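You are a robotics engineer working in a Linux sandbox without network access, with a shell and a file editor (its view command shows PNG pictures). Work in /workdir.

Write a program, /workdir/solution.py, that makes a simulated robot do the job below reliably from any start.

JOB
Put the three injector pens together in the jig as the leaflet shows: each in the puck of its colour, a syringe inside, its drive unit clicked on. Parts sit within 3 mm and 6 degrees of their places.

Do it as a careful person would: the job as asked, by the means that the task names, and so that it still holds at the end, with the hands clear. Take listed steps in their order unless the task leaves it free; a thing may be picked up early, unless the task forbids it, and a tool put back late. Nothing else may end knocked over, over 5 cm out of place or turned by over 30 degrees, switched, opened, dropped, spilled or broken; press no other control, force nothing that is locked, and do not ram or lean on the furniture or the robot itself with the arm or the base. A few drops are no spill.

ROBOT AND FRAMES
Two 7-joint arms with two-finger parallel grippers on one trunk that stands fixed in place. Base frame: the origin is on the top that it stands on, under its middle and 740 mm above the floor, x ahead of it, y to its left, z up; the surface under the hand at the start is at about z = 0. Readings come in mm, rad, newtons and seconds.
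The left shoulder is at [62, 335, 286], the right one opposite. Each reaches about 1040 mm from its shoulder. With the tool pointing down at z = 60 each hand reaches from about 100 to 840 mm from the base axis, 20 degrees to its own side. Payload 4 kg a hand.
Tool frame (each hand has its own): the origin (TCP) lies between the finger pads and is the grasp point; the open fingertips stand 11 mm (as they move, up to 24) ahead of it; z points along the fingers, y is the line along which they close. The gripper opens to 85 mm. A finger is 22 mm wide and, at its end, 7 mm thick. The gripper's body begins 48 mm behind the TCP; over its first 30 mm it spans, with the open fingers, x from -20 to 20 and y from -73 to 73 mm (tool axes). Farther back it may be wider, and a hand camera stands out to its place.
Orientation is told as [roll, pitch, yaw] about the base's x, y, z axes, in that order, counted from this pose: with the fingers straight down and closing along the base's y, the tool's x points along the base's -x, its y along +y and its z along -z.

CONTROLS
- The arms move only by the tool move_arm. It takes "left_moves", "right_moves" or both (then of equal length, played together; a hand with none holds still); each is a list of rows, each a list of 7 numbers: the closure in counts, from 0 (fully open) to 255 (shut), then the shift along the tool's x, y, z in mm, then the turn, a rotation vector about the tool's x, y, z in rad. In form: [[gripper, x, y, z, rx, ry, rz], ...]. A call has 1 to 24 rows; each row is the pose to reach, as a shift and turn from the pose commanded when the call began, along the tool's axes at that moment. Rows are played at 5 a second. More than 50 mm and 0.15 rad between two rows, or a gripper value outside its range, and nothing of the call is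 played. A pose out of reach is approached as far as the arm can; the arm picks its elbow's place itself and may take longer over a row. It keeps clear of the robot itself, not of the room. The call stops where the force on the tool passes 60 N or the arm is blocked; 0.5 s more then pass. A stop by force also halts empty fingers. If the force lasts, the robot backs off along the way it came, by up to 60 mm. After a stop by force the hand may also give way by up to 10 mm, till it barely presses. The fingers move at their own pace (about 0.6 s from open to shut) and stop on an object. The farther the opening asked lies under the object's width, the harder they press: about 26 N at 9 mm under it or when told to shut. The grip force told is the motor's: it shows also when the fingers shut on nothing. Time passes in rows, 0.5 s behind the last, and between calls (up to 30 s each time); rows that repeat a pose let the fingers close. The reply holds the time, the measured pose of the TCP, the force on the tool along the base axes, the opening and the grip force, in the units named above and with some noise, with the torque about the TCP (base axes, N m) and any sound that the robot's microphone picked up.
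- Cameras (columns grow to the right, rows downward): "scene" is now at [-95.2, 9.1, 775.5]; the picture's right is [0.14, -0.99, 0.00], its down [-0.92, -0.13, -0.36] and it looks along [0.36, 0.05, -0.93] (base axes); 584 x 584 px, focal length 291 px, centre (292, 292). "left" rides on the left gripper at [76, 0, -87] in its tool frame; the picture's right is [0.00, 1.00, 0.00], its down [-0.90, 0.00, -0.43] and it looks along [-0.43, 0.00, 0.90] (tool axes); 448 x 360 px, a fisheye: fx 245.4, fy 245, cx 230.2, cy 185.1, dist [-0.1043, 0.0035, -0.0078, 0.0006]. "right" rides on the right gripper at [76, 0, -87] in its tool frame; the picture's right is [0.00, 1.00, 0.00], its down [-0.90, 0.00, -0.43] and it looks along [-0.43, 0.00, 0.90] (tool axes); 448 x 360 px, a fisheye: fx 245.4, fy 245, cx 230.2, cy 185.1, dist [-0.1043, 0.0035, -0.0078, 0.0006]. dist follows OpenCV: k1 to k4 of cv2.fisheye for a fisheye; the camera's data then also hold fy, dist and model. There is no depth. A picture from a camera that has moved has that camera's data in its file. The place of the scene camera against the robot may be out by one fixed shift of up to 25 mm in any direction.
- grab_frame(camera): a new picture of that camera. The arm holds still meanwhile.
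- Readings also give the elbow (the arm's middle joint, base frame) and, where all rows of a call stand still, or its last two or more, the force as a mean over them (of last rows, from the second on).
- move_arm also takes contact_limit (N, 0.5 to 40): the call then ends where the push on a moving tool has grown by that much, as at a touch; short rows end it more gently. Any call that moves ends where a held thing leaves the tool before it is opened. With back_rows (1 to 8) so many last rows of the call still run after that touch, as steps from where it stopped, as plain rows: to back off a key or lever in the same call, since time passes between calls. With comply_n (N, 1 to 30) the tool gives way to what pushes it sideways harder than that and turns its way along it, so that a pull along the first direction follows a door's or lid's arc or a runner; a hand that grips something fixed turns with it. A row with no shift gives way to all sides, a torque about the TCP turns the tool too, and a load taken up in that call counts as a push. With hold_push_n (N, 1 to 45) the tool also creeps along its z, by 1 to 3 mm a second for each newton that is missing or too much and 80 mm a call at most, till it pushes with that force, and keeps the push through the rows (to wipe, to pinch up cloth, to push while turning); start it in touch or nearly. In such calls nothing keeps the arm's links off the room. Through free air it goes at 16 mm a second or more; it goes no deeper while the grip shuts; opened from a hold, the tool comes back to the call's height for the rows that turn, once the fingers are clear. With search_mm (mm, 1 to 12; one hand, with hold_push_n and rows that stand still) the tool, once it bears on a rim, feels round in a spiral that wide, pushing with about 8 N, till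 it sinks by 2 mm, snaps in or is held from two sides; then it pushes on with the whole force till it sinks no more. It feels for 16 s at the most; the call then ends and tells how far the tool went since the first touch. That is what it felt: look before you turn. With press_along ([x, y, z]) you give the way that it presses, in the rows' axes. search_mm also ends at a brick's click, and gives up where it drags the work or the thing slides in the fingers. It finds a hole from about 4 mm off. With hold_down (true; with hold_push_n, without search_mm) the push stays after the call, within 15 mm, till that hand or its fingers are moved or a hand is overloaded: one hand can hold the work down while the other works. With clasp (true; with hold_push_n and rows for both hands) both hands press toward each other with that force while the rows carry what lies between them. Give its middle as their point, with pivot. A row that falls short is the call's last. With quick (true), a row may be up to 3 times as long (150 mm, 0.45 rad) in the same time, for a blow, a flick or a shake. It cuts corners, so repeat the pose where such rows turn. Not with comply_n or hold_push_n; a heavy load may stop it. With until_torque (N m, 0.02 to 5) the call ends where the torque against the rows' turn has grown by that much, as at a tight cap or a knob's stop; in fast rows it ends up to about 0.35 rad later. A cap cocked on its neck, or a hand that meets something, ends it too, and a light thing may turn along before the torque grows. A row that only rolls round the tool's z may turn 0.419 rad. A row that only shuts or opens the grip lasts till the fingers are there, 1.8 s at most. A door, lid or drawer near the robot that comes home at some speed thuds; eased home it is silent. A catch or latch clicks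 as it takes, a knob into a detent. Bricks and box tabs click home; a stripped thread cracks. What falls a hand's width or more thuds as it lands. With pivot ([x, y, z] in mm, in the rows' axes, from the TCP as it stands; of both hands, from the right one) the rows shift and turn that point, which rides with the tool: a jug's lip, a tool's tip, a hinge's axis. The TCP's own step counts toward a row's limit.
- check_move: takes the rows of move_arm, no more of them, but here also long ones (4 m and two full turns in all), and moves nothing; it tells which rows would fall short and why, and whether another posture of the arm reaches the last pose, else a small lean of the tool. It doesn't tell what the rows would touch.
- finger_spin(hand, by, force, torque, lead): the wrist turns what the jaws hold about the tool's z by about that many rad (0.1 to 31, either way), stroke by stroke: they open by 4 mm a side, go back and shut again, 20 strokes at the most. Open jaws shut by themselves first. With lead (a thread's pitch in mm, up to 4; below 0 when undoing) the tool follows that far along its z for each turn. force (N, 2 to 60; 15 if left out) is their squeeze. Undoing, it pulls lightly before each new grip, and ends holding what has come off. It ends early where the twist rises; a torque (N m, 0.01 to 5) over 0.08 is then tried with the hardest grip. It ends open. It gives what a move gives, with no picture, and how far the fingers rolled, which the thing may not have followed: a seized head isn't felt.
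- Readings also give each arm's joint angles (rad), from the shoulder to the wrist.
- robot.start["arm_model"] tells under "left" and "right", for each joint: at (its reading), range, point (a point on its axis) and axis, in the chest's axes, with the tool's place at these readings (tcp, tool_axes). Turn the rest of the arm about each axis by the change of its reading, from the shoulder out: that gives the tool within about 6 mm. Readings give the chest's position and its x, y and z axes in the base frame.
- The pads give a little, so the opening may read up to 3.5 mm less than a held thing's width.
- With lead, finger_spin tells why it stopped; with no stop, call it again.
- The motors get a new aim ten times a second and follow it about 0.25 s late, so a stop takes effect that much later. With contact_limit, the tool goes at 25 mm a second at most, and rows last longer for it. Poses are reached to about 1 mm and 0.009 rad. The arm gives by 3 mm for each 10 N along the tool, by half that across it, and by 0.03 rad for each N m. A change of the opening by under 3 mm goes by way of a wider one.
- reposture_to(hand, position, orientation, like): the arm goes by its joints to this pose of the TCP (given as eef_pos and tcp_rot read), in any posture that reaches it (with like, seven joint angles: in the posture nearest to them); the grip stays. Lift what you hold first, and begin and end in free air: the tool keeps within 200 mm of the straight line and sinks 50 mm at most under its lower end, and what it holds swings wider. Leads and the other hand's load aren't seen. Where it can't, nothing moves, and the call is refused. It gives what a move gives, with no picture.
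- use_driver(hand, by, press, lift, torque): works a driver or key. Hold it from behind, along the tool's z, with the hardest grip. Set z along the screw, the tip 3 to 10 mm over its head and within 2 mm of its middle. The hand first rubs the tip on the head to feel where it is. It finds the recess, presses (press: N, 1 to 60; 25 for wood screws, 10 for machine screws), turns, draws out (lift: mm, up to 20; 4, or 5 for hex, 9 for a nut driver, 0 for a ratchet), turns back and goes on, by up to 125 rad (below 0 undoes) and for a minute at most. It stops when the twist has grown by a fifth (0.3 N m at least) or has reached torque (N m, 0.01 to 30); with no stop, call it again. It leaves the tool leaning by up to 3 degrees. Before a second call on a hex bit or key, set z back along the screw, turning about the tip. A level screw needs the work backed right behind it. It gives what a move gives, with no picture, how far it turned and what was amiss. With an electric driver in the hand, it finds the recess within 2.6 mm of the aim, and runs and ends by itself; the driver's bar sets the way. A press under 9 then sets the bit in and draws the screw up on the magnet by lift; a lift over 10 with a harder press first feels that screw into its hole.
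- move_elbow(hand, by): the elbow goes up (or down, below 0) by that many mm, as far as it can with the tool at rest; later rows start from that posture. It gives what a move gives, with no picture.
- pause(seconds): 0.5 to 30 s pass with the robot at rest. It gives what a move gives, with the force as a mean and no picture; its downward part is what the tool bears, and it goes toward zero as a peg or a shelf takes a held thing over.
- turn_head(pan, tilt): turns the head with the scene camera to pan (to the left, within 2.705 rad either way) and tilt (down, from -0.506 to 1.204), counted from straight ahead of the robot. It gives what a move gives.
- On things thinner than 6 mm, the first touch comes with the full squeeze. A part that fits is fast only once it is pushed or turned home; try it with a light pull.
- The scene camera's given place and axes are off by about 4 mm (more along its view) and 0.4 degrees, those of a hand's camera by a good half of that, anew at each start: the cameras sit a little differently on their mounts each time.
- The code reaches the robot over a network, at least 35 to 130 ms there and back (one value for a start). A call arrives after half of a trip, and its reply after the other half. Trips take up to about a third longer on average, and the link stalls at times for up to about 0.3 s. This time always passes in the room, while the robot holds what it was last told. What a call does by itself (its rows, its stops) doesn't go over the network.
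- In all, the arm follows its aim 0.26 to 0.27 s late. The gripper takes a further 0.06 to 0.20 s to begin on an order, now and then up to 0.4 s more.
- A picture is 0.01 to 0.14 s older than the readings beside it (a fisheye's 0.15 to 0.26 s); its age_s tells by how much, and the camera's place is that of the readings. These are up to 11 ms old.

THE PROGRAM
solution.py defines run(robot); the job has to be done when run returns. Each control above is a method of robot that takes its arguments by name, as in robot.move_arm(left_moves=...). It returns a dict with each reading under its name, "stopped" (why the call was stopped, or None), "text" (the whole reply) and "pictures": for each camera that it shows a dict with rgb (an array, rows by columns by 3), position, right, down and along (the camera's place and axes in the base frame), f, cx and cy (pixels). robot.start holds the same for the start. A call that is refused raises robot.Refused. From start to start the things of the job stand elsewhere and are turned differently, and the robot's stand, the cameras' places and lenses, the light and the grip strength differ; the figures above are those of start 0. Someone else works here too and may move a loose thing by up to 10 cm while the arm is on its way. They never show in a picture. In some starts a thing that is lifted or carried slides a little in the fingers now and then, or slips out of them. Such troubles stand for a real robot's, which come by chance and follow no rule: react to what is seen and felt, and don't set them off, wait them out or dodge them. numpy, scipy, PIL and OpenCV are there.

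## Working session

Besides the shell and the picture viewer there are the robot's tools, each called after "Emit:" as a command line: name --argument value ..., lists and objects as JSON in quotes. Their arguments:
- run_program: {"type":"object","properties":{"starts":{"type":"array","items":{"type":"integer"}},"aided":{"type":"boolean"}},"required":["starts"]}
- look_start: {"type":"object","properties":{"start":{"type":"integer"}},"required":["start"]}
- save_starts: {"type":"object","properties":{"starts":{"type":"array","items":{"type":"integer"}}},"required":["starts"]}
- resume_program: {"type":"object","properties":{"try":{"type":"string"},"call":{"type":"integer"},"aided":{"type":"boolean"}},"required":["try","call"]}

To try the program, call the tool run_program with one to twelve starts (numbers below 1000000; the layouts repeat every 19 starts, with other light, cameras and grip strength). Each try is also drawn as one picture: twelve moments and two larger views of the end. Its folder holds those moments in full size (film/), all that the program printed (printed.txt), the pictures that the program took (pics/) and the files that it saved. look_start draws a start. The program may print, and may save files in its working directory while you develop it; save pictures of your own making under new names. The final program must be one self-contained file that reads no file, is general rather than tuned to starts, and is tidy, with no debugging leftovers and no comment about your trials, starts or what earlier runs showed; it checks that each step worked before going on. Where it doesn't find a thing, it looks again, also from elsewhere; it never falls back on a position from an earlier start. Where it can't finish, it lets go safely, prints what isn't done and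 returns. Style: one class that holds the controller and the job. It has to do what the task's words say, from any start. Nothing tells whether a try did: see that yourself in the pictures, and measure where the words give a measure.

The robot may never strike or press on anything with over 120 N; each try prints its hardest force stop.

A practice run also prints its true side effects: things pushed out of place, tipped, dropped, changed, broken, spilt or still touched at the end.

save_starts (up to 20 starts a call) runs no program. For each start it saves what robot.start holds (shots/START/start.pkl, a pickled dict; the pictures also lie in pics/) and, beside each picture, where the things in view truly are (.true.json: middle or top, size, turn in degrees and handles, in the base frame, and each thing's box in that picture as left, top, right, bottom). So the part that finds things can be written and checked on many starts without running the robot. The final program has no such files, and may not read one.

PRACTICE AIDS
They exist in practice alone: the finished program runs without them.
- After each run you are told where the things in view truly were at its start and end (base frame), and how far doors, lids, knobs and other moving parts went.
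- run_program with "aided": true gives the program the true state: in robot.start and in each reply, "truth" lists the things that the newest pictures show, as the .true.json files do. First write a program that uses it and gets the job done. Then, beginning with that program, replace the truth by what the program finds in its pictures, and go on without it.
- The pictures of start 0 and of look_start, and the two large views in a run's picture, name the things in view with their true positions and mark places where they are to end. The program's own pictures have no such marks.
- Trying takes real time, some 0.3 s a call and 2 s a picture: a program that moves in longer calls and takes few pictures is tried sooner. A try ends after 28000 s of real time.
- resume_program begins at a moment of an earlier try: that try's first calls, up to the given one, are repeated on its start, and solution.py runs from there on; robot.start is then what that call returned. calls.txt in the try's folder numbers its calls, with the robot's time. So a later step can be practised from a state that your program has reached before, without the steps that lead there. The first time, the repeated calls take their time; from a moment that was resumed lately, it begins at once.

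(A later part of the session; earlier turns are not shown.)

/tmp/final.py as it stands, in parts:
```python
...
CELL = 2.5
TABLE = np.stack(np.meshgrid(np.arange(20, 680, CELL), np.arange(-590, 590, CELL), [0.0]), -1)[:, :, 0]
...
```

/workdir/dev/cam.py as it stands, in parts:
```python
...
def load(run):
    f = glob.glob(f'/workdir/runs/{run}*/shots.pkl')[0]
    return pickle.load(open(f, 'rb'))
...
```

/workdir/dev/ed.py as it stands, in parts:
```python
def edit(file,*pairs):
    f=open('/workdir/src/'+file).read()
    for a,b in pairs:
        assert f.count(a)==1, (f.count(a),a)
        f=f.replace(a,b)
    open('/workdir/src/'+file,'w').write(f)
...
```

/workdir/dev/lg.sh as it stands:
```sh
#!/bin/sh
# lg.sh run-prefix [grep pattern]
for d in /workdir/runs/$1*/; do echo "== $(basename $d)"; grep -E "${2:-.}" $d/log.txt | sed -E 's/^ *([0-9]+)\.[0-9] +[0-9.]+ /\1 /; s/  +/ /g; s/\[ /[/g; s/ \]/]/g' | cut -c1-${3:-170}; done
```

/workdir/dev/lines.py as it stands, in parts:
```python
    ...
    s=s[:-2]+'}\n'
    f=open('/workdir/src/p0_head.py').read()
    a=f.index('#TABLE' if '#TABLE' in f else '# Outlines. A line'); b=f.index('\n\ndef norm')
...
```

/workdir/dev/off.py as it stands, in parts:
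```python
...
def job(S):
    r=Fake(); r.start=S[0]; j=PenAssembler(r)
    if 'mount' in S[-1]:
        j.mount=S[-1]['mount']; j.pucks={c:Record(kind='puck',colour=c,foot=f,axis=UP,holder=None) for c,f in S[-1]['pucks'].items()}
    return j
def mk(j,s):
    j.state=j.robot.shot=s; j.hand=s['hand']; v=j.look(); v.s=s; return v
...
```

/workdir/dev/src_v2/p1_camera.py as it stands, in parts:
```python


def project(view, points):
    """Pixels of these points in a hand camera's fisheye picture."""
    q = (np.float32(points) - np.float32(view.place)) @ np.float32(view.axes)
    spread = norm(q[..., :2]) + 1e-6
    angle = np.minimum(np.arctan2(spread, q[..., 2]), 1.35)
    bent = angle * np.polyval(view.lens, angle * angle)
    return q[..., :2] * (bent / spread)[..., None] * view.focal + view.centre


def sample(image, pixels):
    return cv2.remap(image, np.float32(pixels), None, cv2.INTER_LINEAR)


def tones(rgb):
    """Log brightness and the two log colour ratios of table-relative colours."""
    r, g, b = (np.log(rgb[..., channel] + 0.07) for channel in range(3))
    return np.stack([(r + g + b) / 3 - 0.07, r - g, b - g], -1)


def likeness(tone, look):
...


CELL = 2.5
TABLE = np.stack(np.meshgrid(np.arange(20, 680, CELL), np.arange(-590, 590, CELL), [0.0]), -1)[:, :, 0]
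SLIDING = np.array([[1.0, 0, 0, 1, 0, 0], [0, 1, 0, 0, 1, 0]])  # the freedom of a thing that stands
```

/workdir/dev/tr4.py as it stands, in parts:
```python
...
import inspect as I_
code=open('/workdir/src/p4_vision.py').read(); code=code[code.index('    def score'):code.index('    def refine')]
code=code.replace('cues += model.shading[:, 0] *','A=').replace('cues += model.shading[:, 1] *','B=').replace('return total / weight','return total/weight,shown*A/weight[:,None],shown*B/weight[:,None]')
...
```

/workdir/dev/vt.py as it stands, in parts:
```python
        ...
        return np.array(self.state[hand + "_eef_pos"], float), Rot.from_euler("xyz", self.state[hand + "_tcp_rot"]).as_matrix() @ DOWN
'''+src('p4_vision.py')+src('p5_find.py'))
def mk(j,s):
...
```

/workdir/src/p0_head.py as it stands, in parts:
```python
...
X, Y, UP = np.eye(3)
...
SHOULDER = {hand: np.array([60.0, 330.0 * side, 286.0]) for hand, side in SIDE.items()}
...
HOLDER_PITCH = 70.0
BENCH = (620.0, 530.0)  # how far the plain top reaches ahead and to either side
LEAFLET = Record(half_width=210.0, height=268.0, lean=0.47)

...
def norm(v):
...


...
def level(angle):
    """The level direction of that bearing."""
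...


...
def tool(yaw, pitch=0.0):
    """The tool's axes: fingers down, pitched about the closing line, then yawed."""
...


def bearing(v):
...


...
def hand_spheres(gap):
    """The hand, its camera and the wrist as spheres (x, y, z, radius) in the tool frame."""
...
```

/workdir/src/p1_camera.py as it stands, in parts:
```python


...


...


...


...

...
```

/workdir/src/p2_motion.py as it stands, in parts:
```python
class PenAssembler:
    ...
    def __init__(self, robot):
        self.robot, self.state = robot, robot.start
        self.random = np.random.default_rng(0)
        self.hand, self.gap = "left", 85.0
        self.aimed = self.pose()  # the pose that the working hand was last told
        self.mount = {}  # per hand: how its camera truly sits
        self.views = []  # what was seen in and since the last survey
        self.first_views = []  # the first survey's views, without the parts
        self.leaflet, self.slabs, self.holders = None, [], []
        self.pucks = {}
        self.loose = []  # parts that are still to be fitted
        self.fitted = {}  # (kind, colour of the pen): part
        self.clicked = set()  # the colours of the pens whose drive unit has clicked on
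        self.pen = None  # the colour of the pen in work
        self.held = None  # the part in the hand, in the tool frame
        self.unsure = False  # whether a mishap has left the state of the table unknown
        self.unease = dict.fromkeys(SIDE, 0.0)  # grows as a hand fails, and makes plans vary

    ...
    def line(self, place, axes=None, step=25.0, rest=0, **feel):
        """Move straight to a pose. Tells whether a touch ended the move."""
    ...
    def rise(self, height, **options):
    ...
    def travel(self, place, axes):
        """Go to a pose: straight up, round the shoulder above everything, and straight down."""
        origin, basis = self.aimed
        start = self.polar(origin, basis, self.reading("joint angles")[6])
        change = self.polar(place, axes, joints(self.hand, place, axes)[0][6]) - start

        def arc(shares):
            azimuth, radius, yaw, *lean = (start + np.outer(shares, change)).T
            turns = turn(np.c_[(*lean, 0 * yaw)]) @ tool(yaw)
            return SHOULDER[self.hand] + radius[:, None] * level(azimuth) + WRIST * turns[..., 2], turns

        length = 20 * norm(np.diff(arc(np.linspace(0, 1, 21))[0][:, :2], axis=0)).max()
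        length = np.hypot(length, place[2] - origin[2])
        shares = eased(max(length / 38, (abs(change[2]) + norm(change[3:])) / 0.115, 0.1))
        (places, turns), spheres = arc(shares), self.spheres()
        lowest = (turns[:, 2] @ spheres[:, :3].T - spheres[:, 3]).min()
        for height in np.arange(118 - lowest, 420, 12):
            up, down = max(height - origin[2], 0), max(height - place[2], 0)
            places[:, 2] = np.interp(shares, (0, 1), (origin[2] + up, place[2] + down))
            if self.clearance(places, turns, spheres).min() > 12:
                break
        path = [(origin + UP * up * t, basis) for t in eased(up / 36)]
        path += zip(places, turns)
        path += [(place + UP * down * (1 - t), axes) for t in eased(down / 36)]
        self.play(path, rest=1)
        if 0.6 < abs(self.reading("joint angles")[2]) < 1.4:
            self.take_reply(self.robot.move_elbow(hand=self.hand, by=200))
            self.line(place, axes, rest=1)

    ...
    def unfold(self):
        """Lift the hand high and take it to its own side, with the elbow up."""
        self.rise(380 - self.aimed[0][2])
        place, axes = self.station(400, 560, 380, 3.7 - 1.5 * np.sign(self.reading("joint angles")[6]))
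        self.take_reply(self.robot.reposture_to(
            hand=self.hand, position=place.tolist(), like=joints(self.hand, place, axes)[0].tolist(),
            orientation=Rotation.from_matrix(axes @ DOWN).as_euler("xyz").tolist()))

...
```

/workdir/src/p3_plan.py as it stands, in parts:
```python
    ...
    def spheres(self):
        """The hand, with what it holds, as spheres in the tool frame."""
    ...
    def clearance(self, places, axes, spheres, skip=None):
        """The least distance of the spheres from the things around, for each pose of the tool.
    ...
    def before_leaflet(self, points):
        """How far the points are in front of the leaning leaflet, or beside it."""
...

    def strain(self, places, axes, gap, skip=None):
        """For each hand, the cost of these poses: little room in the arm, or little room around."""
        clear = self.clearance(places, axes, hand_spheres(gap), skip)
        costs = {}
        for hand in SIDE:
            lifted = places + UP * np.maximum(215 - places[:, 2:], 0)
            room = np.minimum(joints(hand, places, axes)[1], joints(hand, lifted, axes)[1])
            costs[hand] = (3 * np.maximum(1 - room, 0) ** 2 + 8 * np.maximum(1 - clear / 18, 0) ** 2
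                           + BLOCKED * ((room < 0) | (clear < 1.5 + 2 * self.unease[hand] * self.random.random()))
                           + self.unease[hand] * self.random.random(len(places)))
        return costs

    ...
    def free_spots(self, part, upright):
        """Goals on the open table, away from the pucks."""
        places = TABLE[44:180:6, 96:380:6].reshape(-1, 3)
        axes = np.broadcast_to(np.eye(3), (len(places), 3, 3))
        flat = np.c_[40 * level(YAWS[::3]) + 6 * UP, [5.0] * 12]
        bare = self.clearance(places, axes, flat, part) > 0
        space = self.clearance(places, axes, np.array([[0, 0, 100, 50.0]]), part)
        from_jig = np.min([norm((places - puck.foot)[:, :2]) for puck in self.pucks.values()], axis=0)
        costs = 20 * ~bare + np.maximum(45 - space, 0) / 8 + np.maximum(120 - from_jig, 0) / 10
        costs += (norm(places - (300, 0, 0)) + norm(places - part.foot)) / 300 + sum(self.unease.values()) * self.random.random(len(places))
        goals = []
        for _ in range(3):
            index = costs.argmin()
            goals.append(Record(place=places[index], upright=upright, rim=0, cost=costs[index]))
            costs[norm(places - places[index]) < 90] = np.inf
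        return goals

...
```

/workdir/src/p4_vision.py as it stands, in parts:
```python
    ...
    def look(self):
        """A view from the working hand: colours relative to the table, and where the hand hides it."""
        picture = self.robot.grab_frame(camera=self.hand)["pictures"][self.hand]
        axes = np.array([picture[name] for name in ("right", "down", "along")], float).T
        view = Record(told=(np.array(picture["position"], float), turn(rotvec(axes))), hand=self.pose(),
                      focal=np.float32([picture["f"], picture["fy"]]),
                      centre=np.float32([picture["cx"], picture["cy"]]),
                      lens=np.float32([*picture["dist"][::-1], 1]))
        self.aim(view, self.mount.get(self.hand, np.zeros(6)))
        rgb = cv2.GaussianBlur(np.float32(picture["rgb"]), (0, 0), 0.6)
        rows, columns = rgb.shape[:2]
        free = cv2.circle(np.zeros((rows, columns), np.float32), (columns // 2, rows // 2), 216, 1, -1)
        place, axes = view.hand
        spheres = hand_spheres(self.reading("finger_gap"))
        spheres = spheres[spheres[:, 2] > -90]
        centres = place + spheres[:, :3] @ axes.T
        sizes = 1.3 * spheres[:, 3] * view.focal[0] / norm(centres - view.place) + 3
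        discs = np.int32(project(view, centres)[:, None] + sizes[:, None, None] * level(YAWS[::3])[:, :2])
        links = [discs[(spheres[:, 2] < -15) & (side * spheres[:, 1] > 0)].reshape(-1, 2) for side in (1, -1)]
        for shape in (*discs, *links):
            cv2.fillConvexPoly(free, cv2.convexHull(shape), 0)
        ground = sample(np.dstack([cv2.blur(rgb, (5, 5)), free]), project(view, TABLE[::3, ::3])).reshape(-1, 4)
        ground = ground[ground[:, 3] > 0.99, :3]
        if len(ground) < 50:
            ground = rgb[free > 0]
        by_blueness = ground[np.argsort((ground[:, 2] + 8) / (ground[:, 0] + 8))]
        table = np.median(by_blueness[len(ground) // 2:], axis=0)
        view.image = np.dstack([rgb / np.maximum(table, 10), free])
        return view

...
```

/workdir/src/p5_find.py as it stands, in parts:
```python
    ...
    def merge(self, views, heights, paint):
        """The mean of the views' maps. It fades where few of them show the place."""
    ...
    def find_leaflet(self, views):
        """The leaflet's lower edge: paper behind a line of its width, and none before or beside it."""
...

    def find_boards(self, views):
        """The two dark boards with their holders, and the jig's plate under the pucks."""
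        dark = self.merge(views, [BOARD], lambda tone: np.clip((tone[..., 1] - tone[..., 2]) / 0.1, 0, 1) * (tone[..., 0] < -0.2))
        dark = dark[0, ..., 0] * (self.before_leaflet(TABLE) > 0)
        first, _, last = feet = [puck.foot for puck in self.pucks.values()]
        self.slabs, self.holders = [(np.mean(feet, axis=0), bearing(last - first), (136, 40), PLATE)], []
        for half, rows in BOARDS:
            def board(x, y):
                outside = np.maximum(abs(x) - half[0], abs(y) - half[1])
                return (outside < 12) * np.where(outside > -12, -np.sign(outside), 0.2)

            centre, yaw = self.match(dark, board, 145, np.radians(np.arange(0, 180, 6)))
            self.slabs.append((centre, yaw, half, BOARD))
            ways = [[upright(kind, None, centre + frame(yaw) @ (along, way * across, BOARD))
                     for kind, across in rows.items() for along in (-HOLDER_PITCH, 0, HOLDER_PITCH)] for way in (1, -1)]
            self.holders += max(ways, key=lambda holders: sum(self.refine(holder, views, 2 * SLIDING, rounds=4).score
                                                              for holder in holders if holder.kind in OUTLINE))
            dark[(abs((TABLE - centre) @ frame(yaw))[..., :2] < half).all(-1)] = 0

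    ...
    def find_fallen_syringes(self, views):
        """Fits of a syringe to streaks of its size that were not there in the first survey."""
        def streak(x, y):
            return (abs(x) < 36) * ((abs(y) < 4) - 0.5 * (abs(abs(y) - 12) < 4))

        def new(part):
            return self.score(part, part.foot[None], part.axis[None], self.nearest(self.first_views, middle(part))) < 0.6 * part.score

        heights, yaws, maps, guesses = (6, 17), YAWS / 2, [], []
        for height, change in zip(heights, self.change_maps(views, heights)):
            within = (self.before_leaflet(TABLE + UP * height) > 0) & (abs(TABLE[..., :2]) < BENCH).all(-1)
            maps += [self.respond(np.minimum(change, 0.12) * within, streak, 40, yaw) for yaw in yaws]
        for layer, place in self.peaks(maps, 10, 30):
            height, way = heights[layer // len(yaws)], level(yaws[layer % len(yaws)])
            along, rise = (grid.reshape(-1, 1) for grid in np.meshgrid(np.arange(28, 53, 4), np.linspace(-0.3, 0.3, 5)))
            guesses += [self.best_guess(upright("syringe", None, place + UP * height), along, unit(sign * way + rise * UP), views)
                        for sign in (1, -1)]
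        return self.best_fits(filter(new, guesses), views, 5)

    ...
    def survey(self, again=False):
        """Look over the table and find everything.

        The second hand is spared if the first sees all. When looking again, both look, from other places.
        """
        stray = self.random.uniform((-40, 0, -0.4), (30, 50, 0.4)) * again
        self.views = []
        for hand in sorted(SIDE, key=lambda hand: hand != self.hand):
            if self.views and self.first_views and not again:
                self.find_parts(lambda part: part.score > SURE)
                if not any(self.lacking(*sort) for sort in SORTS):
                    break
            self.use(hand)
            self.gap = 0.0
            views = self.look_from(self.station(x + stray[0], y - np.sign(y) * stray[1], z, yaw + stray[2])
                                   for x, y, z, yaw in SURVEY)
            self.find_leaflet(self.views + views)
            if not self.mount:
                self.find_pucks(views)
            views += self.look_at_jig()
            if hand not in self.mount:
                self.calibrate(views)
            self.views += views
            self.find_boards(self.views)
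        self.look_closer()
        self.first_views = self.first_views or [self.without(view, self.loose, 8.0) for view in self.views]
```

```bash
cd /workdir; dev/lg.sh 021_start18 '.' 230 | grep -v 'out of reach, approached as far as the arm can: row 1$' | grep -n '' | sed -n '1,400p' | grep -E 'MISHAP|PICK|RAKE|inspect|SURVEY|find_parts|heard|stopped|play failed|rake|set_down|posture|out of reach' | cut -c1-260 | head -70
```

```text
2:117 l find_parts 0 9
3:117 l SURVEY #0-20 leaflet [430. 7.5] 1 slabs [270.9 -49.6]-90 [250. 217.5]1 [300. -280.]-1 fitted 0
5:117 l PICK <tdr [242.7 -8.8 47.] s0.39> right gap 41 cost 3.5 pitch 0 contact [0. 0. 5.] s 60 lean 0
9:184 r set_down None -> <tdr [456.3 -300.1 37.] s0.37>
10:184 r PICK <odr [246.6 -92.6 47.] s0.36> right gap 41 cost 3.1 pitch -15 contact [0. 0. 5.] s 60 lean 15
14:212 r set_down None -> <odr [363.6 -374.8 37.] s0.40>
15:212 r PICK <osh [248.7 183.9 57.] s0.39> right gap 41 cost 0.0 pitch 0 contact [0. 0. 5.] s 60 lean 0
23:241 r PICK <tsh [178.8 184.2 57.] s0.39> right gap 41 cost 0.3 pitch 0 contact [0. 0. 5.] s 60 lean 0
31:268 r PICK <psh [318.4 185.7 57.] s0.41> right gap 41 cost 0.9 pitch -15 contact [0. 0. 5.] s 60 lean 15
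37:298 r >> stopped in row 9 (right hand): it sank and bears again, or is held from two sides
41:301 r PICK <sy [177.7 253.5 52.] s0.36> right gap 35 cost 0.1 pitch 0 contact [0. 0. 7.] s 79 lean nan
50:330 r PICK <sy [248.5 254.3 52.] s0.36> right gap 35 cost 0.0 pitch 0 contact [0. 0. 7.] s 79 lean 0
59:360 r PICK <sy [317.6 254.5 52.] s0.40> right gap 35 cost 0.9 pitch -15 contact [0. 0. 7.] s 79 lean 15
68:389 r PICK <odr [363.6 -374.8 37.] s0.40> right gap 41 cost 0.8 pitch -15 contact [0. 0. 5.] s 60 lean 15
71:404 r >> heard: thud
72:404 r >> stopped in row 17 (right hand): the held thing left the tool
73:404 r play failed 23 from [364.8 -375.1 117.9] to [271.4 36.1 232.6] at [396.6 -127. 213.3] q [-0. 0.5 0.2 2. -0.1 0.9 0.1] [0.5 0.4 -0.1 1.6 0.1 1.3 0.] want [0.9 0.5 0. 1.5 0. 1.4 0.1]
74:404 r MISHAP fit ('drive',) orange RuntimeError('stopped in row 17 (right hand): the held thing left the tool; the commanded pose is now the measured one') ['fit', 'line_up', 'view_of_rim', 'travel', 'travel', 'play', 'play']
75:412 r posture [-0.2 0.3 0.6 1.6 -0.2 1.3 -0.7] [380. -590. 295.]
76:447 r find_parts 6 3 <odr [440.2 -220.8 10.9] ax(0.99 0.11 0.02) s0.42>
77:447 r find_parts 6 3 <odr [441. -220.5 11.] ax(1.00 0.10 0.01) s0.49>
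78:481 r find_parts 6 3 <odr [440.5 -219.8 10.1] ax(1.00 0.10 -0.00) s0.52>
79:481 r SURVEY #62-75 leaflet [427.5 10.] 1 slabs [270.9 -49.6]-90 [250. 217.5]1 [300. -280.]-1 fitted 6
81:511 r inspect #77 <odr [440.5 -219.8 10.1] ax(1.00 0.10 -0.00) s0.52> <odr [440.6 -219.7 9.6] ax(0.99 0.10 0.02) s0.51> err[-0.4 -0.7 -1.4] tilt 89/90
82:511 r RAKE <odr [440.6 -219.7 9.6] ax(0.99 0.10 0.02) s0.51> left [30. 0. 0.] gap 13 cost 6.4 pitch -115 contact [12.4 0. 32.8] s 13 lean 26
83:533 l play failed 57 from [380.2 590.1 296.9] to [413.6 -222.4 104.] at [582.3 345.2 303.7] q [-0.3 0.3 0.6 1.6 -0.2 1.3 -0.7] [0. 0.3 0.1 1.5 -0.1 1.1 0.2] want [0. 0.4 0. 1.3 0. 1.2 0.1]
84:533 l MISHAP fit ('drive',) orange RuntimeError('the arm fell short of its aim') ['fit', 'fetch', 'move_aside', 'w', 'rake', 'reach_for', 'reach_for', 'travel', 'travel', 'play', 'play']
85:538 l play failed 18 from [578.7 350.8 303.5] to [345.6 556.8 295.] at [370.3 559.7 324.5] q [0. 0.3 0.1 1.5 -0.1 1.1 0.2] [-0.2 0.2 0.5 1.6 -0. 1.4 -0.7] want [-0.7 0.2 0. 1.7 0. 1.3 -0.8]
86:592 l posture [-0. 0.3 0.9 1.6 -0.3 1.3 -0.6] [380. 590. 295.]
87:628 r find_parts 6 3 <odr [441.7 -220.6 9.7] ax(0.99 0.12 0.01) s0.37>
88:661 r find_parts 6 3 <odr [440.5 -219.8 9.5] ax(1.00 0.10 -0.01) s0.51>
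89:661 r SURVEY #78-101 leaflet [430. 10.] 1 slabs [270.9 -49.6]-90 [250. 217.5]1 [300. -277.5]1 fitted 6
91:686 r inspect #103 <odr [440.5 -219.8 9.5] ax(1.00 0.10 -0.01) s0.51> <odr [440.6 -219.7 9.9] ax(1.00 0.10 -0.00) s0.51> err[-0.4 -0.7 -1.1] tilt 90/90
92:686 r RAKE <odr [440.6 -219.7 9.9] ax(1.00 0.10 -0.00) s0.51> right [-30. 0. 0.] gap 13 cost 7.5 pitch 90 contact [0. 0. 32.6] s 13 lean 10
95:710 r rake orange -> <odr [410.5 -219.7 10.] ax(1.00 0.10 0.00) s0.50>
96:731 r inspect #108 <odr [410.5 -219.7 10.] ax(1.00 0.10 0.00) s0.50> <odr [411. -220.8 9.9] ax(1.00 0.08 -0.00) s0.52> err[-1. 0.2 -0.1] tilt 90/90
97:731 r PICK <odr [411. -220.8 9.9] ax(1.00 0.08 -0.00) s0.52> left gap 35 cost 13.7 pitch 130 contact [-6.9 0. 19.2] s 50 lean 40
99:749 l >> stopped in row 17 (left hand): the force on the tool passed its limit at 60 N (the readings are from after the stop)
100:749 l play failed 41 from [380.3 590. 296.8] to [417. -220.3 89.] at [611.5 311.8 304.2] q [-0. 0.3 0.9 1.6 -0.3 1.3 -0.6] [0.5 0.4 0.6 1.5 -0.3 1. -0.8] want [0.4 0.5 0. 1.3 0.2 1. -1.2]
101:749 l MISHAP fit ('drive',) orange RuntimeError('stopped in row 17 (left hand): the force on the tool passed its limit at 60 N (the readings are from after the stop); the commanded pose ['fit', 'fetch', 'move_aside', 'pick', 'reac
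134:846 r find_parts 6 3 <odr [411.4 -221.8 10.6] ax(1.00 0.09 0.03) s0.49>
141:873 r find_parts 6 3 <odr [411.2 -220.9 10.5] ax(1.00 0.08 0.01) s0.53>
142:873 r SURVEY #109-132 leaflet [430. 10.] 1 slabs [270.9 -49.6]-90 [250. 217.5]1 [300. -280.]-1 fitted 6
148:895 r inspect #134 <odr [411.2 -220.9 10.5] ax(1.00 0.08 0.01) s0.53> <odr [411. -220.7 10.1] ax(1.00 0.08 0.00) s0.53> err[-1. 0.3 0.1] tilt 90/90
149:895 r PICK <odr [411. -220.7 10.1] ax(1.00 0.08 0.00) s0.53> right gap 35 cost 14.1 pitch 90 contact [0. 0. 17.6] s 50 lean 10
155:911 r MISHAP fit ('drive',) orange RuntimeError('the fingers met something on the way to the drive') ['fit', 'fetch', 'move_aside', 'pick', 'reach_for', 'reach_for']
173:969 r posture [-0.1 0.3 0.7 1.6 -0.2 1.3 -0.6] [380. -590. 295.]
187:1007 l find_parts 6 3 <odr [411.3 -221.1 10.7] ax(1.00 0.10 0.02) s0.48>
197:1042 r find_parts 6 3 <odr [411.1 -220.7 10.3] ax(1.00 0.08 0.00) s0.53>
198:1042 r SURVEY #136-159 leaflet [430. 7.5] 1 slabs [270.9 -49.6]-90 [250. 217.5]1 [300. -277.5]1 fitted 6
204:1063 r inspect #161 <odr [411.1 -220.7 10.3] ax(1.00 0.08 0.00) s0.53> <odr [410.9 -220.7 9.8] ax(1.00 0.08 -0.01) s0.52> err[-1.1 0.3 -0.2] tilt 90/90
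205:1063 r PICK <odr [410.9 -220.7 9.8] ax(1.00 0.08 -0.01) s0.52> left gap 35 cost 13.4 pitch 130 contact [-5. 0. 16.9] s 50 lean 40
209:1080 l >> stopped in row 17 (left hand): the force on the tool passed its limit at 60 N (the readings are from after the stop)
210:1080 l play failed 42 from [380.1 589.9 297.] to [416.9 -220.2 85.9] at [610.8 307.3 303.8] q [-0.3 0.3 0.6 1.6 -0.2 1.3 -0.7] [0.3 0.4 0.3 1.4 -0.1 1. -0.9] want [0.4 0.5 0. 1.3 0.2 1. -1.2]
211:1080 l MISHAP fit ('drive',) orange RuntimeError('stopped in row 17 (left hand): the force on the tool passed its limit at 60 N (the readings are from after the stop); the commanded pose ['fit', 'fetch', 'move_aside', 'pick', 'rea
226:1120 l find_parts 6 3 <odr [411.2 -221.3 10.7] ax(1.00 0.09 0.02) s0.49>
227:1120 l find_parts 6 3 <odr [411.1 -221.2 11.] ax(1.00 0.10 0.03) s0.49>
233:1142 l posture [-0.1 0.3 0.8 1.6 -0.2 1.3 -0.6] [380. 590. 295.]
239:1157 r find_parts 6 3 <odr [411.2 -220.8 10.1] ax(1.00 0.08 0.00) s0.54>
240:1157 r SURVEY #162-175 leaflet [430. 7.5] 1 slabs [270.9 -49.6]-90 [250. 217.5]1 [300. -277.5]1 fitted 6
242:1157 r PICK <tdr [455.5 -300.1 37.] s0.42> right gap 41 cost 2.3 pitch 0 contact [0. 0. 5.] s 60 lean 0
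262:1196 r >> heard: snap
270:1200 r PICK <pdr [378.8 -136. 37.] s0.43> right gap 41 cost 0.8 pitch -15 contact [0. 0. 5.] s 60 lean 15
290:1230 r >> heard: snap
310:1266 r posture [-0.2 0.3 0.6 1.6 -0.2 1.3 -0.7] [380. -590. 295.]
```

```bash
cd /workdir && for s in 3 7 9; do dev/lg.sh 021_start$s 'MISHAP|inspect|SURVEY|find_parts|stopped|play failed|put_|set_down|posture|NOT|neck|review|END|\|' 200; done | cut -c1-200
```

```text
== 021_start3
92 l posture [0.4 0.3 -0.6 1.6 0.2 1.3 0.5] [330. 30. 295.]
118 l find_parts 0 9 <odr [416.7 -320.9 11.1] ax(0.35 -0.94 0.07) s0.43>
170 r find_parts 0 9 <odr [416.7 -320.7 11.6] ax(0.35 -0.94 0.04) s0.49>
170 r SURVEY #0-23 leaflet [485. -37.5] 0 slabs [321.1 -0.7]-90 [305. 285.]170 [310. -237.5]177 fitted 0
170 r odr 0.49 [417. -321. 12.] err[-0.3 0.3 1.6] tilt 88/90 | sy 0.46 ok | sy 0.40 ok | tdr 0.40 ok | pdr 0.37 ok | psh 0.36 ok | sy 0.35 ok | osh 0.35 ok | tsh 0.29 ok |
196 r inspect #25 <odr [416.7 -320.7 11.6] ax(0.35 -0.94 0.04) s0.49> <odr [416.5 -320.6 11.9] ax(0.35 -0.94 0.03) s0.48> err[-0.5 0.4 1.9] tilt 88/90
235 r set_down None -> <odr [427.1 -151.7 37.] s0.33>
265 r set_down None -> <tdr [500.4 -344.8 37.] s0.40>
291 r put_shell_in orange -> True foot [320. 84.1 13.3]
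317 r put_shell_in teal -> True foot [319.8 -0.5 11.]
344 r put_shell_in purple -> True foot [319.8 -85.6 9.8]
374 r put_syringe_in orange -> True foot [319.9 84.3 43.2]
379 r neck open False
411 r put_syringe_in teal -> True foot [320.6 0.4 40.1]
417 r neck open False
429 r posture [-0.1 0.3 0.8 1.6 -0.2 1.3 -0.6] [380. -590. 295.]
458 l put_syringe_in purple -> True foot [321.3 -86.3 38.4]
462 l neck open False
494 l put_drive_on orange -> True foot [321.8 83.6 87.6]
536 r put_drive_on teal -> True foot [319.1 -0.3 88.6]
571 r put_drive_on purple -> True foot [321.1 -83.9 87.8]
590 r review purple -> None
605 r END 9
== 021_start7
122 l find_parts 0 9 <pdr [317.1 -114.3 18.1] ax(0.07 0.97 -0.21) s0.50>
160 l find_parts 0 9 <pdr [316.9 -114.4 17.4] ax(0.07 0.98 -0.17) s0.48>
160 l SURVEY #0-23 leaflet [532.5 65.] 0 slabs [370. 51.3]-90 [272.5 265.]23 [377.5 -195.]175 fitted 0
160 l tdr 0.49 ok | pdr 0.48 [317. -114. 17.] err[-0.1 0.6 1.4] tilt 100/100 | odr 0.44 ok | sy 0.42 ok | psh 0.40 ok | sy 0.39 ok | tsh 0.39 ok | osh 0.38 ok | sy 0.34 ok |
186 l inspect #25 <pdr [316.9 -114.4 17.4] ax(0.07 0.98 -0.17) s0.48> <pdr [316.6 -114.3 17.7] ax(0.07 0.99 -0.11) s0.47> err[-0.4 0.7 1.7] tilt 96/100
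231 l set_down None -> <pdr [260.5 -268.5 37.] s0.46>
268 l >> stopped in row 9 (left hand): it sank and bears again, or is held from two sides
268 l put_shell_in orange -> True foot [368.8 136.5 10.9]
281 l posture [-0.1 0.3 0.8 1.6 -0.2 1.3 -0.6] [380. 590. 295.]
310 r >> stopped in row 9 (right hand): it sank and bears again, or is held from two sides
310 r put_shell_in teal -> True foot [369.6 50.1 10.]
341 r put_shell_in purple -> True foot [369.3 -32.3 12.]
372 r put_syringe_in orange -> True foot [370.5 135.4 41.]
376 r neck open False
401 r put_syringe_in teal -> True foot [368.8 49.9 43.2]
406 r neck open False
431 r put_syringe_in purple -> True foot [370.4 -34.8 42.]
437 r neck open False
471 r put_drive_on orange -> True foot [370.6 135.7 87.5]
505 r put_drive_on teal -> True foot [369.3 51. 87.8]
555 l put_drive_on purple -> True foot [369.8 -33.2 87.7]
576 l review purple -> None
590 l END 9
== 021_start9
126 l find_parts 0 9 <odr [396. -91.8 11.] ax(1.00 0.02 0.02) s0.47>
170 l find_parts 0 9 <odr [396.1 -91.4 10.4] ax(1.00 0.01 0.01) s0.47>
170 l SURVEY #0-23 leaflet [482.5 65.] 3 slabs [319.8 -1.1]-90 [312.5 272.5]29 [350. -230.]1 fitted 0
170 l odr 0.47 [396. -91. 10.] err[-0.9 -0.4 0.4] tilt 89/90 | sy 0.41 ok | sy 0.39 ok | sy 0.36 ok | tdr 0.36 ok | tsh 0.36 ok | pdr 0.35 ok | psh 0.34 ok | osh 0.33 ok |
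202 l inspect #25 <odr [396.1 -91.4 10.4] ax(1.00 0.01 0.01) s0.47> <odr [396.2 -91.5 10.7] ax(1.00 0.01 0.01) s0.46> err[-0.8 -0.5 0.7] tilt 90/90
245 l set_down None -> <odr [364.6 -316.2 12.3] ax(0.77 -0.64 0.00)>
270 r inspect #32 <odr [364.6 -316.2 12.3] ax(0.77 -0.64 0.00)> <odr [365.5 -316. 10.7] ax(0.77 -0.64 0.03) s0.47> err[-0.5 0. -0.3] tilt 88/90
314 r set_down None -> <odr [515.1 -238.9 37.] s0.31>
343 r put_shell_in orange -> True foot [319.4 84.5 10.]
369 r put_shell_in teal -> True foot [320. -0.3 9.8]
404 r put_shell_in purple -> True foot [319.8 -84.6 10.6]
433 r put_syringe_in orange -> True foot [320.4 84.8 38.4]
438 r neck open False
465 r put_syringe_in teal -> True foot [320.5 0.1 43.1]
471 r neck open False
507 l put_syringe_in purple -> True foot [319.1 -85. 38.3]
512 l neck open False
556 r put_drive_on orange -> True foot [319.2 85.4 87.6]
591 r put_drive_on teal -> True foot [320.7 0.6 87.4]
629 r put_drive_on purple -> True foot [319.9 -85.6 88.1]
655 r review purple -> None
670 r posture [-0.2 0.3 0.6 1.6 -0.2 1.3 -0.7] [380. -590. 295.]
670 r END 9
```

View /workdir/runs/021_start18/film.png

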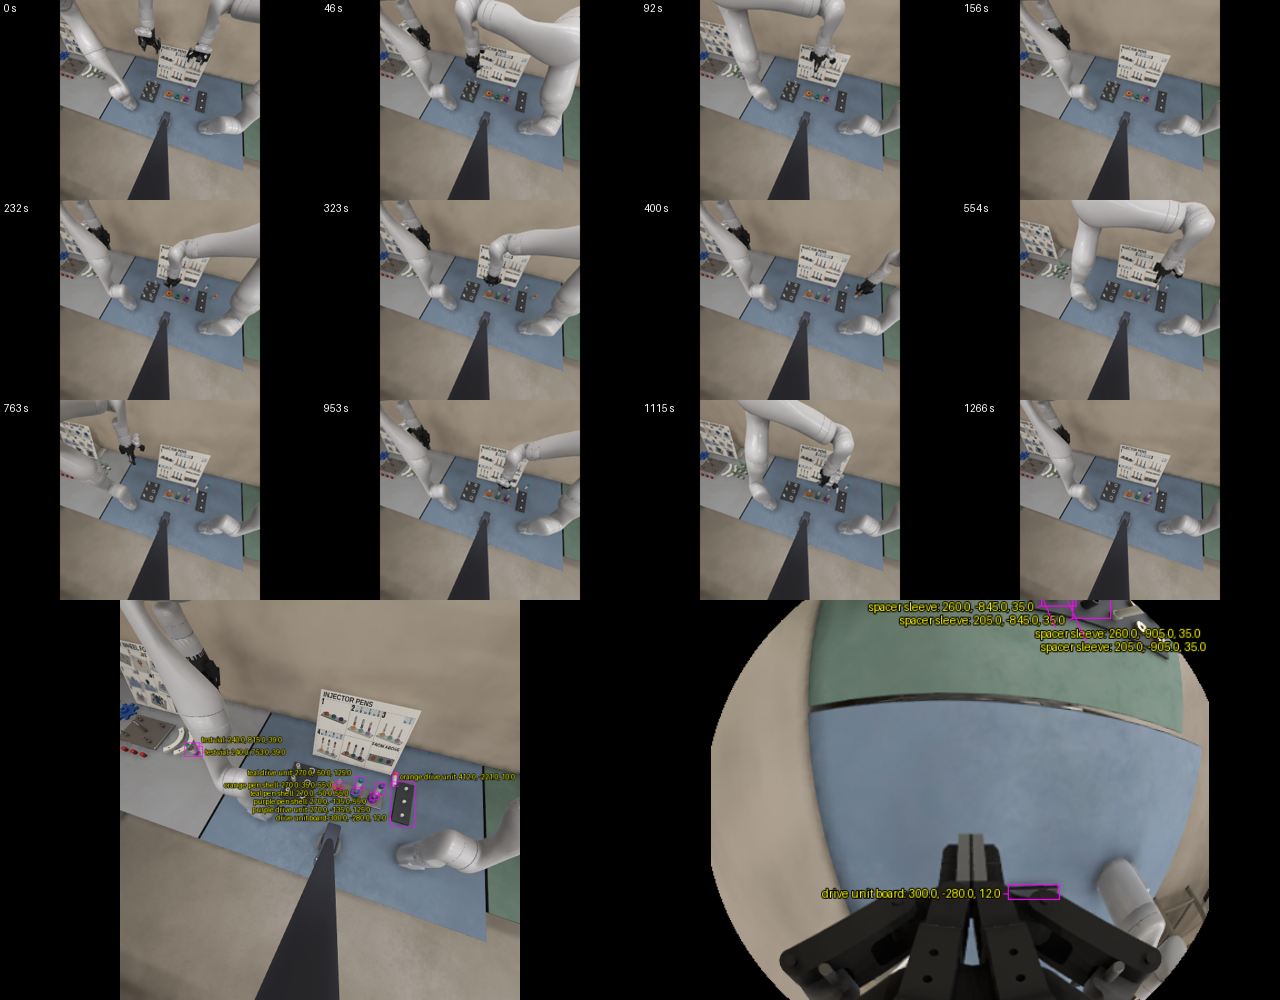

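```bash
cd /workdir && sed -n 99,112p <(dev/lg.sh 021_start18 '.' 250 | grep -v 'out of reach, approached as far as the arm can: row 1$') | cut -c1-250; sed -n 149,156p <(dev/lg.sh 021_start18 '.' 250 | grep -v 'out of reach, approached as far as the arm can: row 1$'); cat dev/crop.py | head -30
```

```text
749 l >> stopped in row 17 (left hand): the force on the tool passed its limit at 60 N (the readings are from after the stop)
749 l play failed 41 from [380.3 590. 296.8] to [417. -220.3 89.] at [611.5 311.8 304.2] q [-0. 0.3 0.9 1.6 -0.3 1.3 -0.6] [0.5 0.4 0.6 1.5 -0.3 1. -0.8] want [0.4 0.5 0. 1.3 0.2 1. -1.2]
749 l MISHAP fit ('drive',) orange RuntimeError('stopped in row 17 (left hand): the force on the tool passed its limit at 60 N (the readings are from after the stop); the commanded pose ['fit', 'fetch', 'move_aside', 'pick', 'reach_for', 'reach_for',
749 l >> stops so far: 1, the hardest at 60 N
753 l >> stops so far: 1, the hardest at 60 N
754 l >> stops so far: 1, the hardest at 60 N
755 l >> stops so far: 1, the hardest at 60 N
759 l >> stops so far: 1, the hardest at 60 N
763 l >> stops so far: 1, the hardest at 60 N
766 l >> stops so far: 1, the hardest at 60 N
769 l >> stops so far: 1, the hardest at 60 N
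774 l >> stops so far: 1, the hardest at 60 N
776 l >> stops so far: 1, the hardest at 60 N
779 l >> stops so far: 1, the hardest at 60 N
895 r PICK <odr [411. -220.7 10.1] ax(1.00 0.08 0.00) s0.53> right gap 35 cost 14.1 pitch 90 contact [0. 0. 17.6] s 50 lean 10
905 r >> stops so far: 1, the hardest at 60 N
908 r >> stops so far: 1, the hardest at 60 N
908 r measure #135 <odr [410.9 -220.7 10.2] ax(1.00 0.08 0.00) s0.51> d [-0.1 0.1 0.2] err[-1.1 0.3 0.2] tilt 90/90
909 r >> stops so far: 1, the hardest at 60 N
911 r >> stops so far: 1, the hardest at 60 N
911 r MISHAP fit ('drive',) orange RuntimeError('the fingers met something on the way to the drive') ['fit', 'fetch', 'move_aside', 'pick', 'reach_for', 'reach_for']
915 r >> stops so far: 1, the hardest at 60 N
from cam import *
def crop(s, P, half=70, n=280, txt=''):
    c=Cam(s['pictures'][s['hand']]); P=np.array(P,float); z=(P-c.p)/np.linalg.norm(P-c.p)
    ex=np.cross(z,[0,0,1.]); ex/=np.linalg.norm(ex); ey=np.cross(z,ex); g=np.linspace(-half,half,n)
    im=c.patch(P,ex,ey,g,g).copy(); cv2.putText(im,txt+' d%d e%d'%(np.linalg.norm(P-c.p),np.degrees(np.arccos(-z[2]))),(3,12),0,.4,(255,255,0)); return im
def sheet(out,cols):
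    out=list(out)
    while len(out)%cols: out.append(out[0]*0)
    save(np.vstack([np.hstack(out[i:i+cols]) for i in range(0,len(out),cols)]))
```

```bash
cd /workdir && python - <<'P'
import json,glob,pickle,numpy as np,cv2
for s in range(19):
    S=pickle.load(open(f'shots/{s}/start.pkl','rb')); p=S['pictures']['scene']
    xs=np.arange(300,900,2.5); ys=np.arange(-900,900,5.)
    P=np.stack(np.meshgrid(xs,ys,[0.]),-1)[:,:,0]-np.array(p['position'])
    q=np.stack([P@np.array(p[k]) for k in('right','down','along')],-1); u=np.float32(q[...,:2]/q[...,2:]*p['f']+[p['cx'],p['cy']])
    im=cv2.remap(np.float32(p['rgb']),u,None,1); b=(im[...,2]>1.15*im[...,0]+3)&(im[...,2]>im[...,1])
    last=np.array([xs[np.nonzero(r)[0][-1]] if r.sum()>20 else np.nan for r in b]); 
    L=[t for t in json.load(open(glob.glob(f'shots/{s}/pics/*scene.true.json')[0])) if 'leaflet' in t['name']] if 1 else 0
    yy=ys[~np.isnan(last)]
    print(s,'edge',np.nanpercentile(last,75),'y',yy.min(),yy.max(),'leaflet',L[0]['centre'] if L else None,'L',np.round(S['left_eef_pos']),'R',np.round(S['right_eef_pos']))
P
```

```text
Traceback (most recent call last):
  File "<stdin>", line 9, in <module>
TypeError: string indices must be integers, not 'str'
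```

```bash
cd /workdir && python - <<'P'
import json,glob,pickle,numpy as np,cv2
for s in range(19):
    S=pickle.load(open(f'shots/{s}/start.pkl','rb')); p=S['pictures']['scene']
    xs=np.arange(300,900,2.5); ys=np.arange(-900,900,5.)
    P=np.stack(np.meshgrid(xs,ys,[0.]),-1)[:,:,0]-np.array(p['position'])
    q=np.stack([P@np.array(p[k]) for k in('right','down','along')],-1); u=np.float32(q[...,:2]/q[...,2:]*p['f']+[p['cx'],p['cy']])
    im=cv2.remap(np.float32(p['rgb']),u,None,1); b=(im[...,2]>1.1*im[...,0]+3)&(im[...,2]>im[...,1])
    last=np.array([xs[np.nonzero(r)[0][-1]] if r.sum()>20 else np.nan for r in b]); 
    d=json.load(open(glob.glob(f'shots/{s}/pics/*scene.true.json')[0])); d=d if isinstance(d,list) else d.get('things',d)
    L=[t for t in d if 'leaflet' in t['name']]
    yy=ys[~np.isnan(last)]
    print(s,'edge',np.nanpercentile(last,75),'y',yy.min(),yy.max(),'leaflet',L[0]['centre'][:2] if L else None,'L',np.round(S['left_eef_pos']),'R',np.round(S['right_eef_pos']))
P
```

```text
0 edge 632.5 y -620.0 605.0 leaflet [530.0, -5.0] L [512. 434. 320.] R [376.   1. 307.]
1 edge 747.5 y -640.0 565.0 leaflet [627.0, -55.0] L [412. 205. 304.] R [ 423. -181.  316.]
2 edge 690.0 y -720.0 490.0 leaflet [575.0, -108.0] L [487. 242. 320.] R [ 430. -162.  330.]
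3 edge 695.0 y -625.0 610.0 leaflet [580.0, -36.0] L [423. 412. 301.] R [371. -60. 343.]
4 edge 737.5 y -600.0 610.0 leaflet [485.0, 138.0] L [460. 290. 265.] R [ 438. -140.  312.]
5 edge 650.0 y -665.0 540.0 leaflet [484.0, 0.0] L [472. 413. 292.] R [452. -86. 276.]
6 edge 655.0 y -545.0 670.0 leaflet [519.0, 100.0] L [510. 365. 295.] R [375. -24. 328.]
7 edge 730.0 y -535.0 665.0 leaflet [626.0, 64.0] L [425. 339. 269.] R [373. -45. 326.]
8 edge 620.0 y -650.0 550.0 leaflet [529.0, -50.0] L [501. 286. 287.] R [ 432. -157.  298.]
9 edge 710.0 y -625.0 595.0 leaflet [577.0, 72.0] L [409. 210. 320.] R [456. -61. 263.]
10 edge 670.0 y -705.0 490.0 leaflet [560.0, -14.0] L [427. 170. 302.] R [ 499. -216.  254.]
11 edge 602.5 y -650.0 555.0 leaflet [473.0, -78.0] L [444. 442. 350.] R [373. -50. 290.]
12 edge 665.0 y -580.0 620.0 leaflet [562.0, 85.0] L [450. 305. 312.] R [ 444. -120.  251.]
13 edge 587.5 y -675.0 520.0 leaflet [470.0, -87.0] L [540.  58. 332.] R [ 451. -304.  248.]
14 edge 755.0 y -665.0 550.0 leaflet [595.0, -120.0] L [420. 187. 276.] R [ 441. -130.  283.]
15 edge 637.5 y -590.0 625.0 leaflet [522.0, -28.0] L [480. 254. 260.] R [ 446. -113.  331.]
16 edge 642.5 y -765.0 440.0 leaflet [524.0, -133.0] L [424. 179. 254.] R [ 490. -236.  284.]
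17 edge 727.5 y -595.0 620.0 leaflet [578.0, -76.0] L [486. 321. 302.] R [372. -59. 341.]
18 edge 642.5 y -640.0 575.0 leaflet [525.0, 10.0] L [394. 237. 338.] R [452. -85. 282.]
```

```bash
cd /workdir && for s in 3 7 9; do dev/lg.sh 021_start$s 'PICK.*ax' 200; done; python - <<'P'
import sys; sys.path.insert(0,'dev')
from ed import *
edit('p0_head.py',('np.arange(20, 680, CELL)','np.arange(20, 780, CELL)'),
('BENCH = (620.0, 530.0)  # how far the plain top reaches ahead and to either side\n','MAT = 580.0  # how far the plain mat reaches to either side of the jig\n'))
edit('p2_motion.py',('''        self.leaflet, self.slabs''','''        self.wall = 560.0  # how far ahead the arms may go; cautious until the wall is found
        self.leaflet, self.slabs'''),
('norm(change[3:])) / 0.115','1.4 * norm(change[3:])) / 0.115'),
('''        lowest = (turns''','''        beyond = self.overreach(places, turns, spheres)
        places[:, 0] -= np.maximum(beyond - max(beyond[0], beyond[-1], 0), 0)
        lowest = (turns'''),
('round the shoulder above everything, and','round the shoulder above everything and short of the wall, and'),
('''        """Lift the hand high and take it to its own side, with the elbow up."""
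        self.rise(380 - self.aimed[0][2])
''','''        """Lift the hand high, draw it in, and take it to its own side with the elbow up."""
        self.rise(380 - self.aimed[0][2])
        self.line((SHOULDER[self.hand] + 350 * level(bearing(self.aimed[0] - SHOULDER[self.hand]))) * (1, 1, 0) + 380 * UP, step=30)
'''))
edit('p3_plan.py',('''    def strain(self''','''    def overreach(self, places, axes, spheres):
        """How much too close to the wall the spheres come, for each pose of the tool."""
        return (places[:, :1] + axes[:, 0] @ spheres[:, :3].T + spheres[:, 3]).max(1) - self.wall

    def strain(self'''),
('''        clear = self.clearance(places, axes, hand_spheres(gap), skip)
''','''        spheres = hand_spheres(gap)
        clear = np.minimum(self.clearance(places, axes, spheres, skip), -self.overreach(places, axes, spheres))
'''),
('TABLE[44:180:6, 96:380:6]','TABLE[76:400:6, 56:180:6]'))
edit('p4_vision.py',('''ground = ground[ground[:, 3] > 0.99, :3]''','''ground = ground[(ground[:, 3] > 0.99) & (TABLE[::3, ::3, 0].ravel() < self.wall), :3]'''))
edit('p5_find.py',('''    def find_boards(self''','''    def find_wall(self, views):
        """The wall stands behind the leaflet, where the blue mat ends."""
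        blue = self.merge(views, [0], lambda tone: tone[..., 1] - tone[..., 2] < 0.1)[0, ..., 0].sum(0)
        ahead = TABLE[0, 3:-3, 0]
        self.wall = ahead[((blue[:-6] - blue[6:]) * (ahead > self.leaflet.foot[0] + 120)).argmax()] - 20

    def find_boards(self'''),
('''            within = (self.before_leaflet(TABLE + UP * height) > 0) & (abs(TABLE[..., :2]) < BENCH).all(-1)
''','''            within = on_mat & (self.before_leaflet(TABLE + UP * height) > 0)
'''),
('''        for height, change in zip(heights, self.change_maps''','''        on_mat = (TABLE[..., 0] < self.wall) & (abs(TABLE[..., 1] - self.slabs[0][0][1]) < MAT)
        for height, change in zip(heights, self.change_maps'''),
('''            if not self.mount:
''','''            self.find_wall(self.views + views)
            if not self.mount:
'''),
('uniform((-40, 0, -0.4), (30, 50, 0.4))','uniform((-50, 0, -0.4), (0, 50, 0.4))'))
P
cd dev; cat > v15.py <<'P'
from ds import *
for r in ['021_start3','021_start7','021_start9','021_start18','020_start0','015_start1','015_start2','015_start4','015_start5']:
    S=load(r); j=job(S); o=[]
    for a,b in ((0,6),(10,16),(0,20)) if r>'021' else ((0,5),(0,14)):
        V=[mk(j,s) for s in S[a:b] if 'fy' in s['pictures'].get(s['hand'],{})]; j.find_leaflet(V); j.find_wall(V); o.append((j.leaflet.foot[0],j.wall+20))
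    print(r,np.array(o).tolist())
P
python v15.py
```

```text
== 021_start3
196 r PICK <odr [416.5 -320.6 11.9] ax(0.35 -0.94 0.03) s0.48> right gap 35 cost 5.1 pitch 42 contact [4.1 0. 17.8] s 50 lean 46
== 021_start7
186 l PICK <pdr [316.6 -114.3 17.7] ax(0.07 0.99 -0.11) s0.47> left gap 35 cost 8.2 pitch -52 contact [-5.1 0. 16.8] s 36 lean 48
== 021_start9
202 l PICK <odr [396.2 -91.5 10.7] ax(1.00 0.01 0.01) s0.46> left gap 35 cost 3.2 pitch 110 contact [-4.4 0. 16.5] s 50 lean 20
270 r PICK <odr [365.5 -316. 10.7] ax(0.77 -0.64 0.03) s0.47> right gap 35 cost 5.0 pitch 42 contact [4.1 0. 17.8] s 50 lean 46Traceback (most recent call last):
  File "<stdin>", line 3, in <module>
  File "/workdir/dev/ed.py", line 4, in edit
    assert f.count(a)==1, (f.count(a),a)
           ^^^^^^^^^^^^^
AssertionError: (0, 'np.arange(20, 680, CELL)')
Traceback (most recent call last):
  File "/workdir/dev/v15.py", line 5, in <module>
    V=[mk(j,s) for s in S[a:b] if 'fy' in s['pictures'].get(s['hand'],{})]; j.find_leaflet(V); j.find_wall(V); o.append((j.leaflet.foot[0],j.wall+20))
                                                                                               ^^^^^^^^^^^
AttributeError: 'PenAssembler' object has no attribute 'find_wall'
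```

```bash
cd /workdir && grep -n 'TABLE = \|^CELL\|^SLIDING' src/*; tail -5 src/p1_camera.py; grep -n 'TABLE\[' src/*
```

```text
src/p1_camera.py:27:CELL = 2.5
src/p1_camera.py:28:TABLE = np.stack(np.meshgrid(np.arange(20, 680, CELL), np.arange(-590, 590, CELL), [0.0]), -1)[:, :, 0]
src/p1_camera.py:29:SLIDING = np.array([[1.0, 0, 0, 1, 0, 0], [0, 1, 0, 0, 1, 0]])  # the freedom of a thing that stands


CELL = 2.5
TABLE = np.stack(np.meshgrid(np.arange(20, 680, CELL), np.arange(-590, 590, CELL), [0.0]), -1)[:, :, 0]
SLIDING = np.array([[1.0, 0, 0, 1, 0, 0], [0, 1, 0, 0, 1, 0]])  # the freedom of a thing that stands
src/p3_plan.py:164:        places = TABLE[44:180:6, 96:380:6].reshape(-1, 3)
src/p4_vision.py:25:        ground = sample(np.dstack([cv2.blur(rgb, (5, 5)), free]), project(view, TABLE[::3, ::3])).reshape(-1, 4)
src/p5_find.py:163:            within = (self.before_leaflet(TABLE + UP * height) > 0) & (abs(TABLE[..., :2]) < BENCH).all(-1)
```

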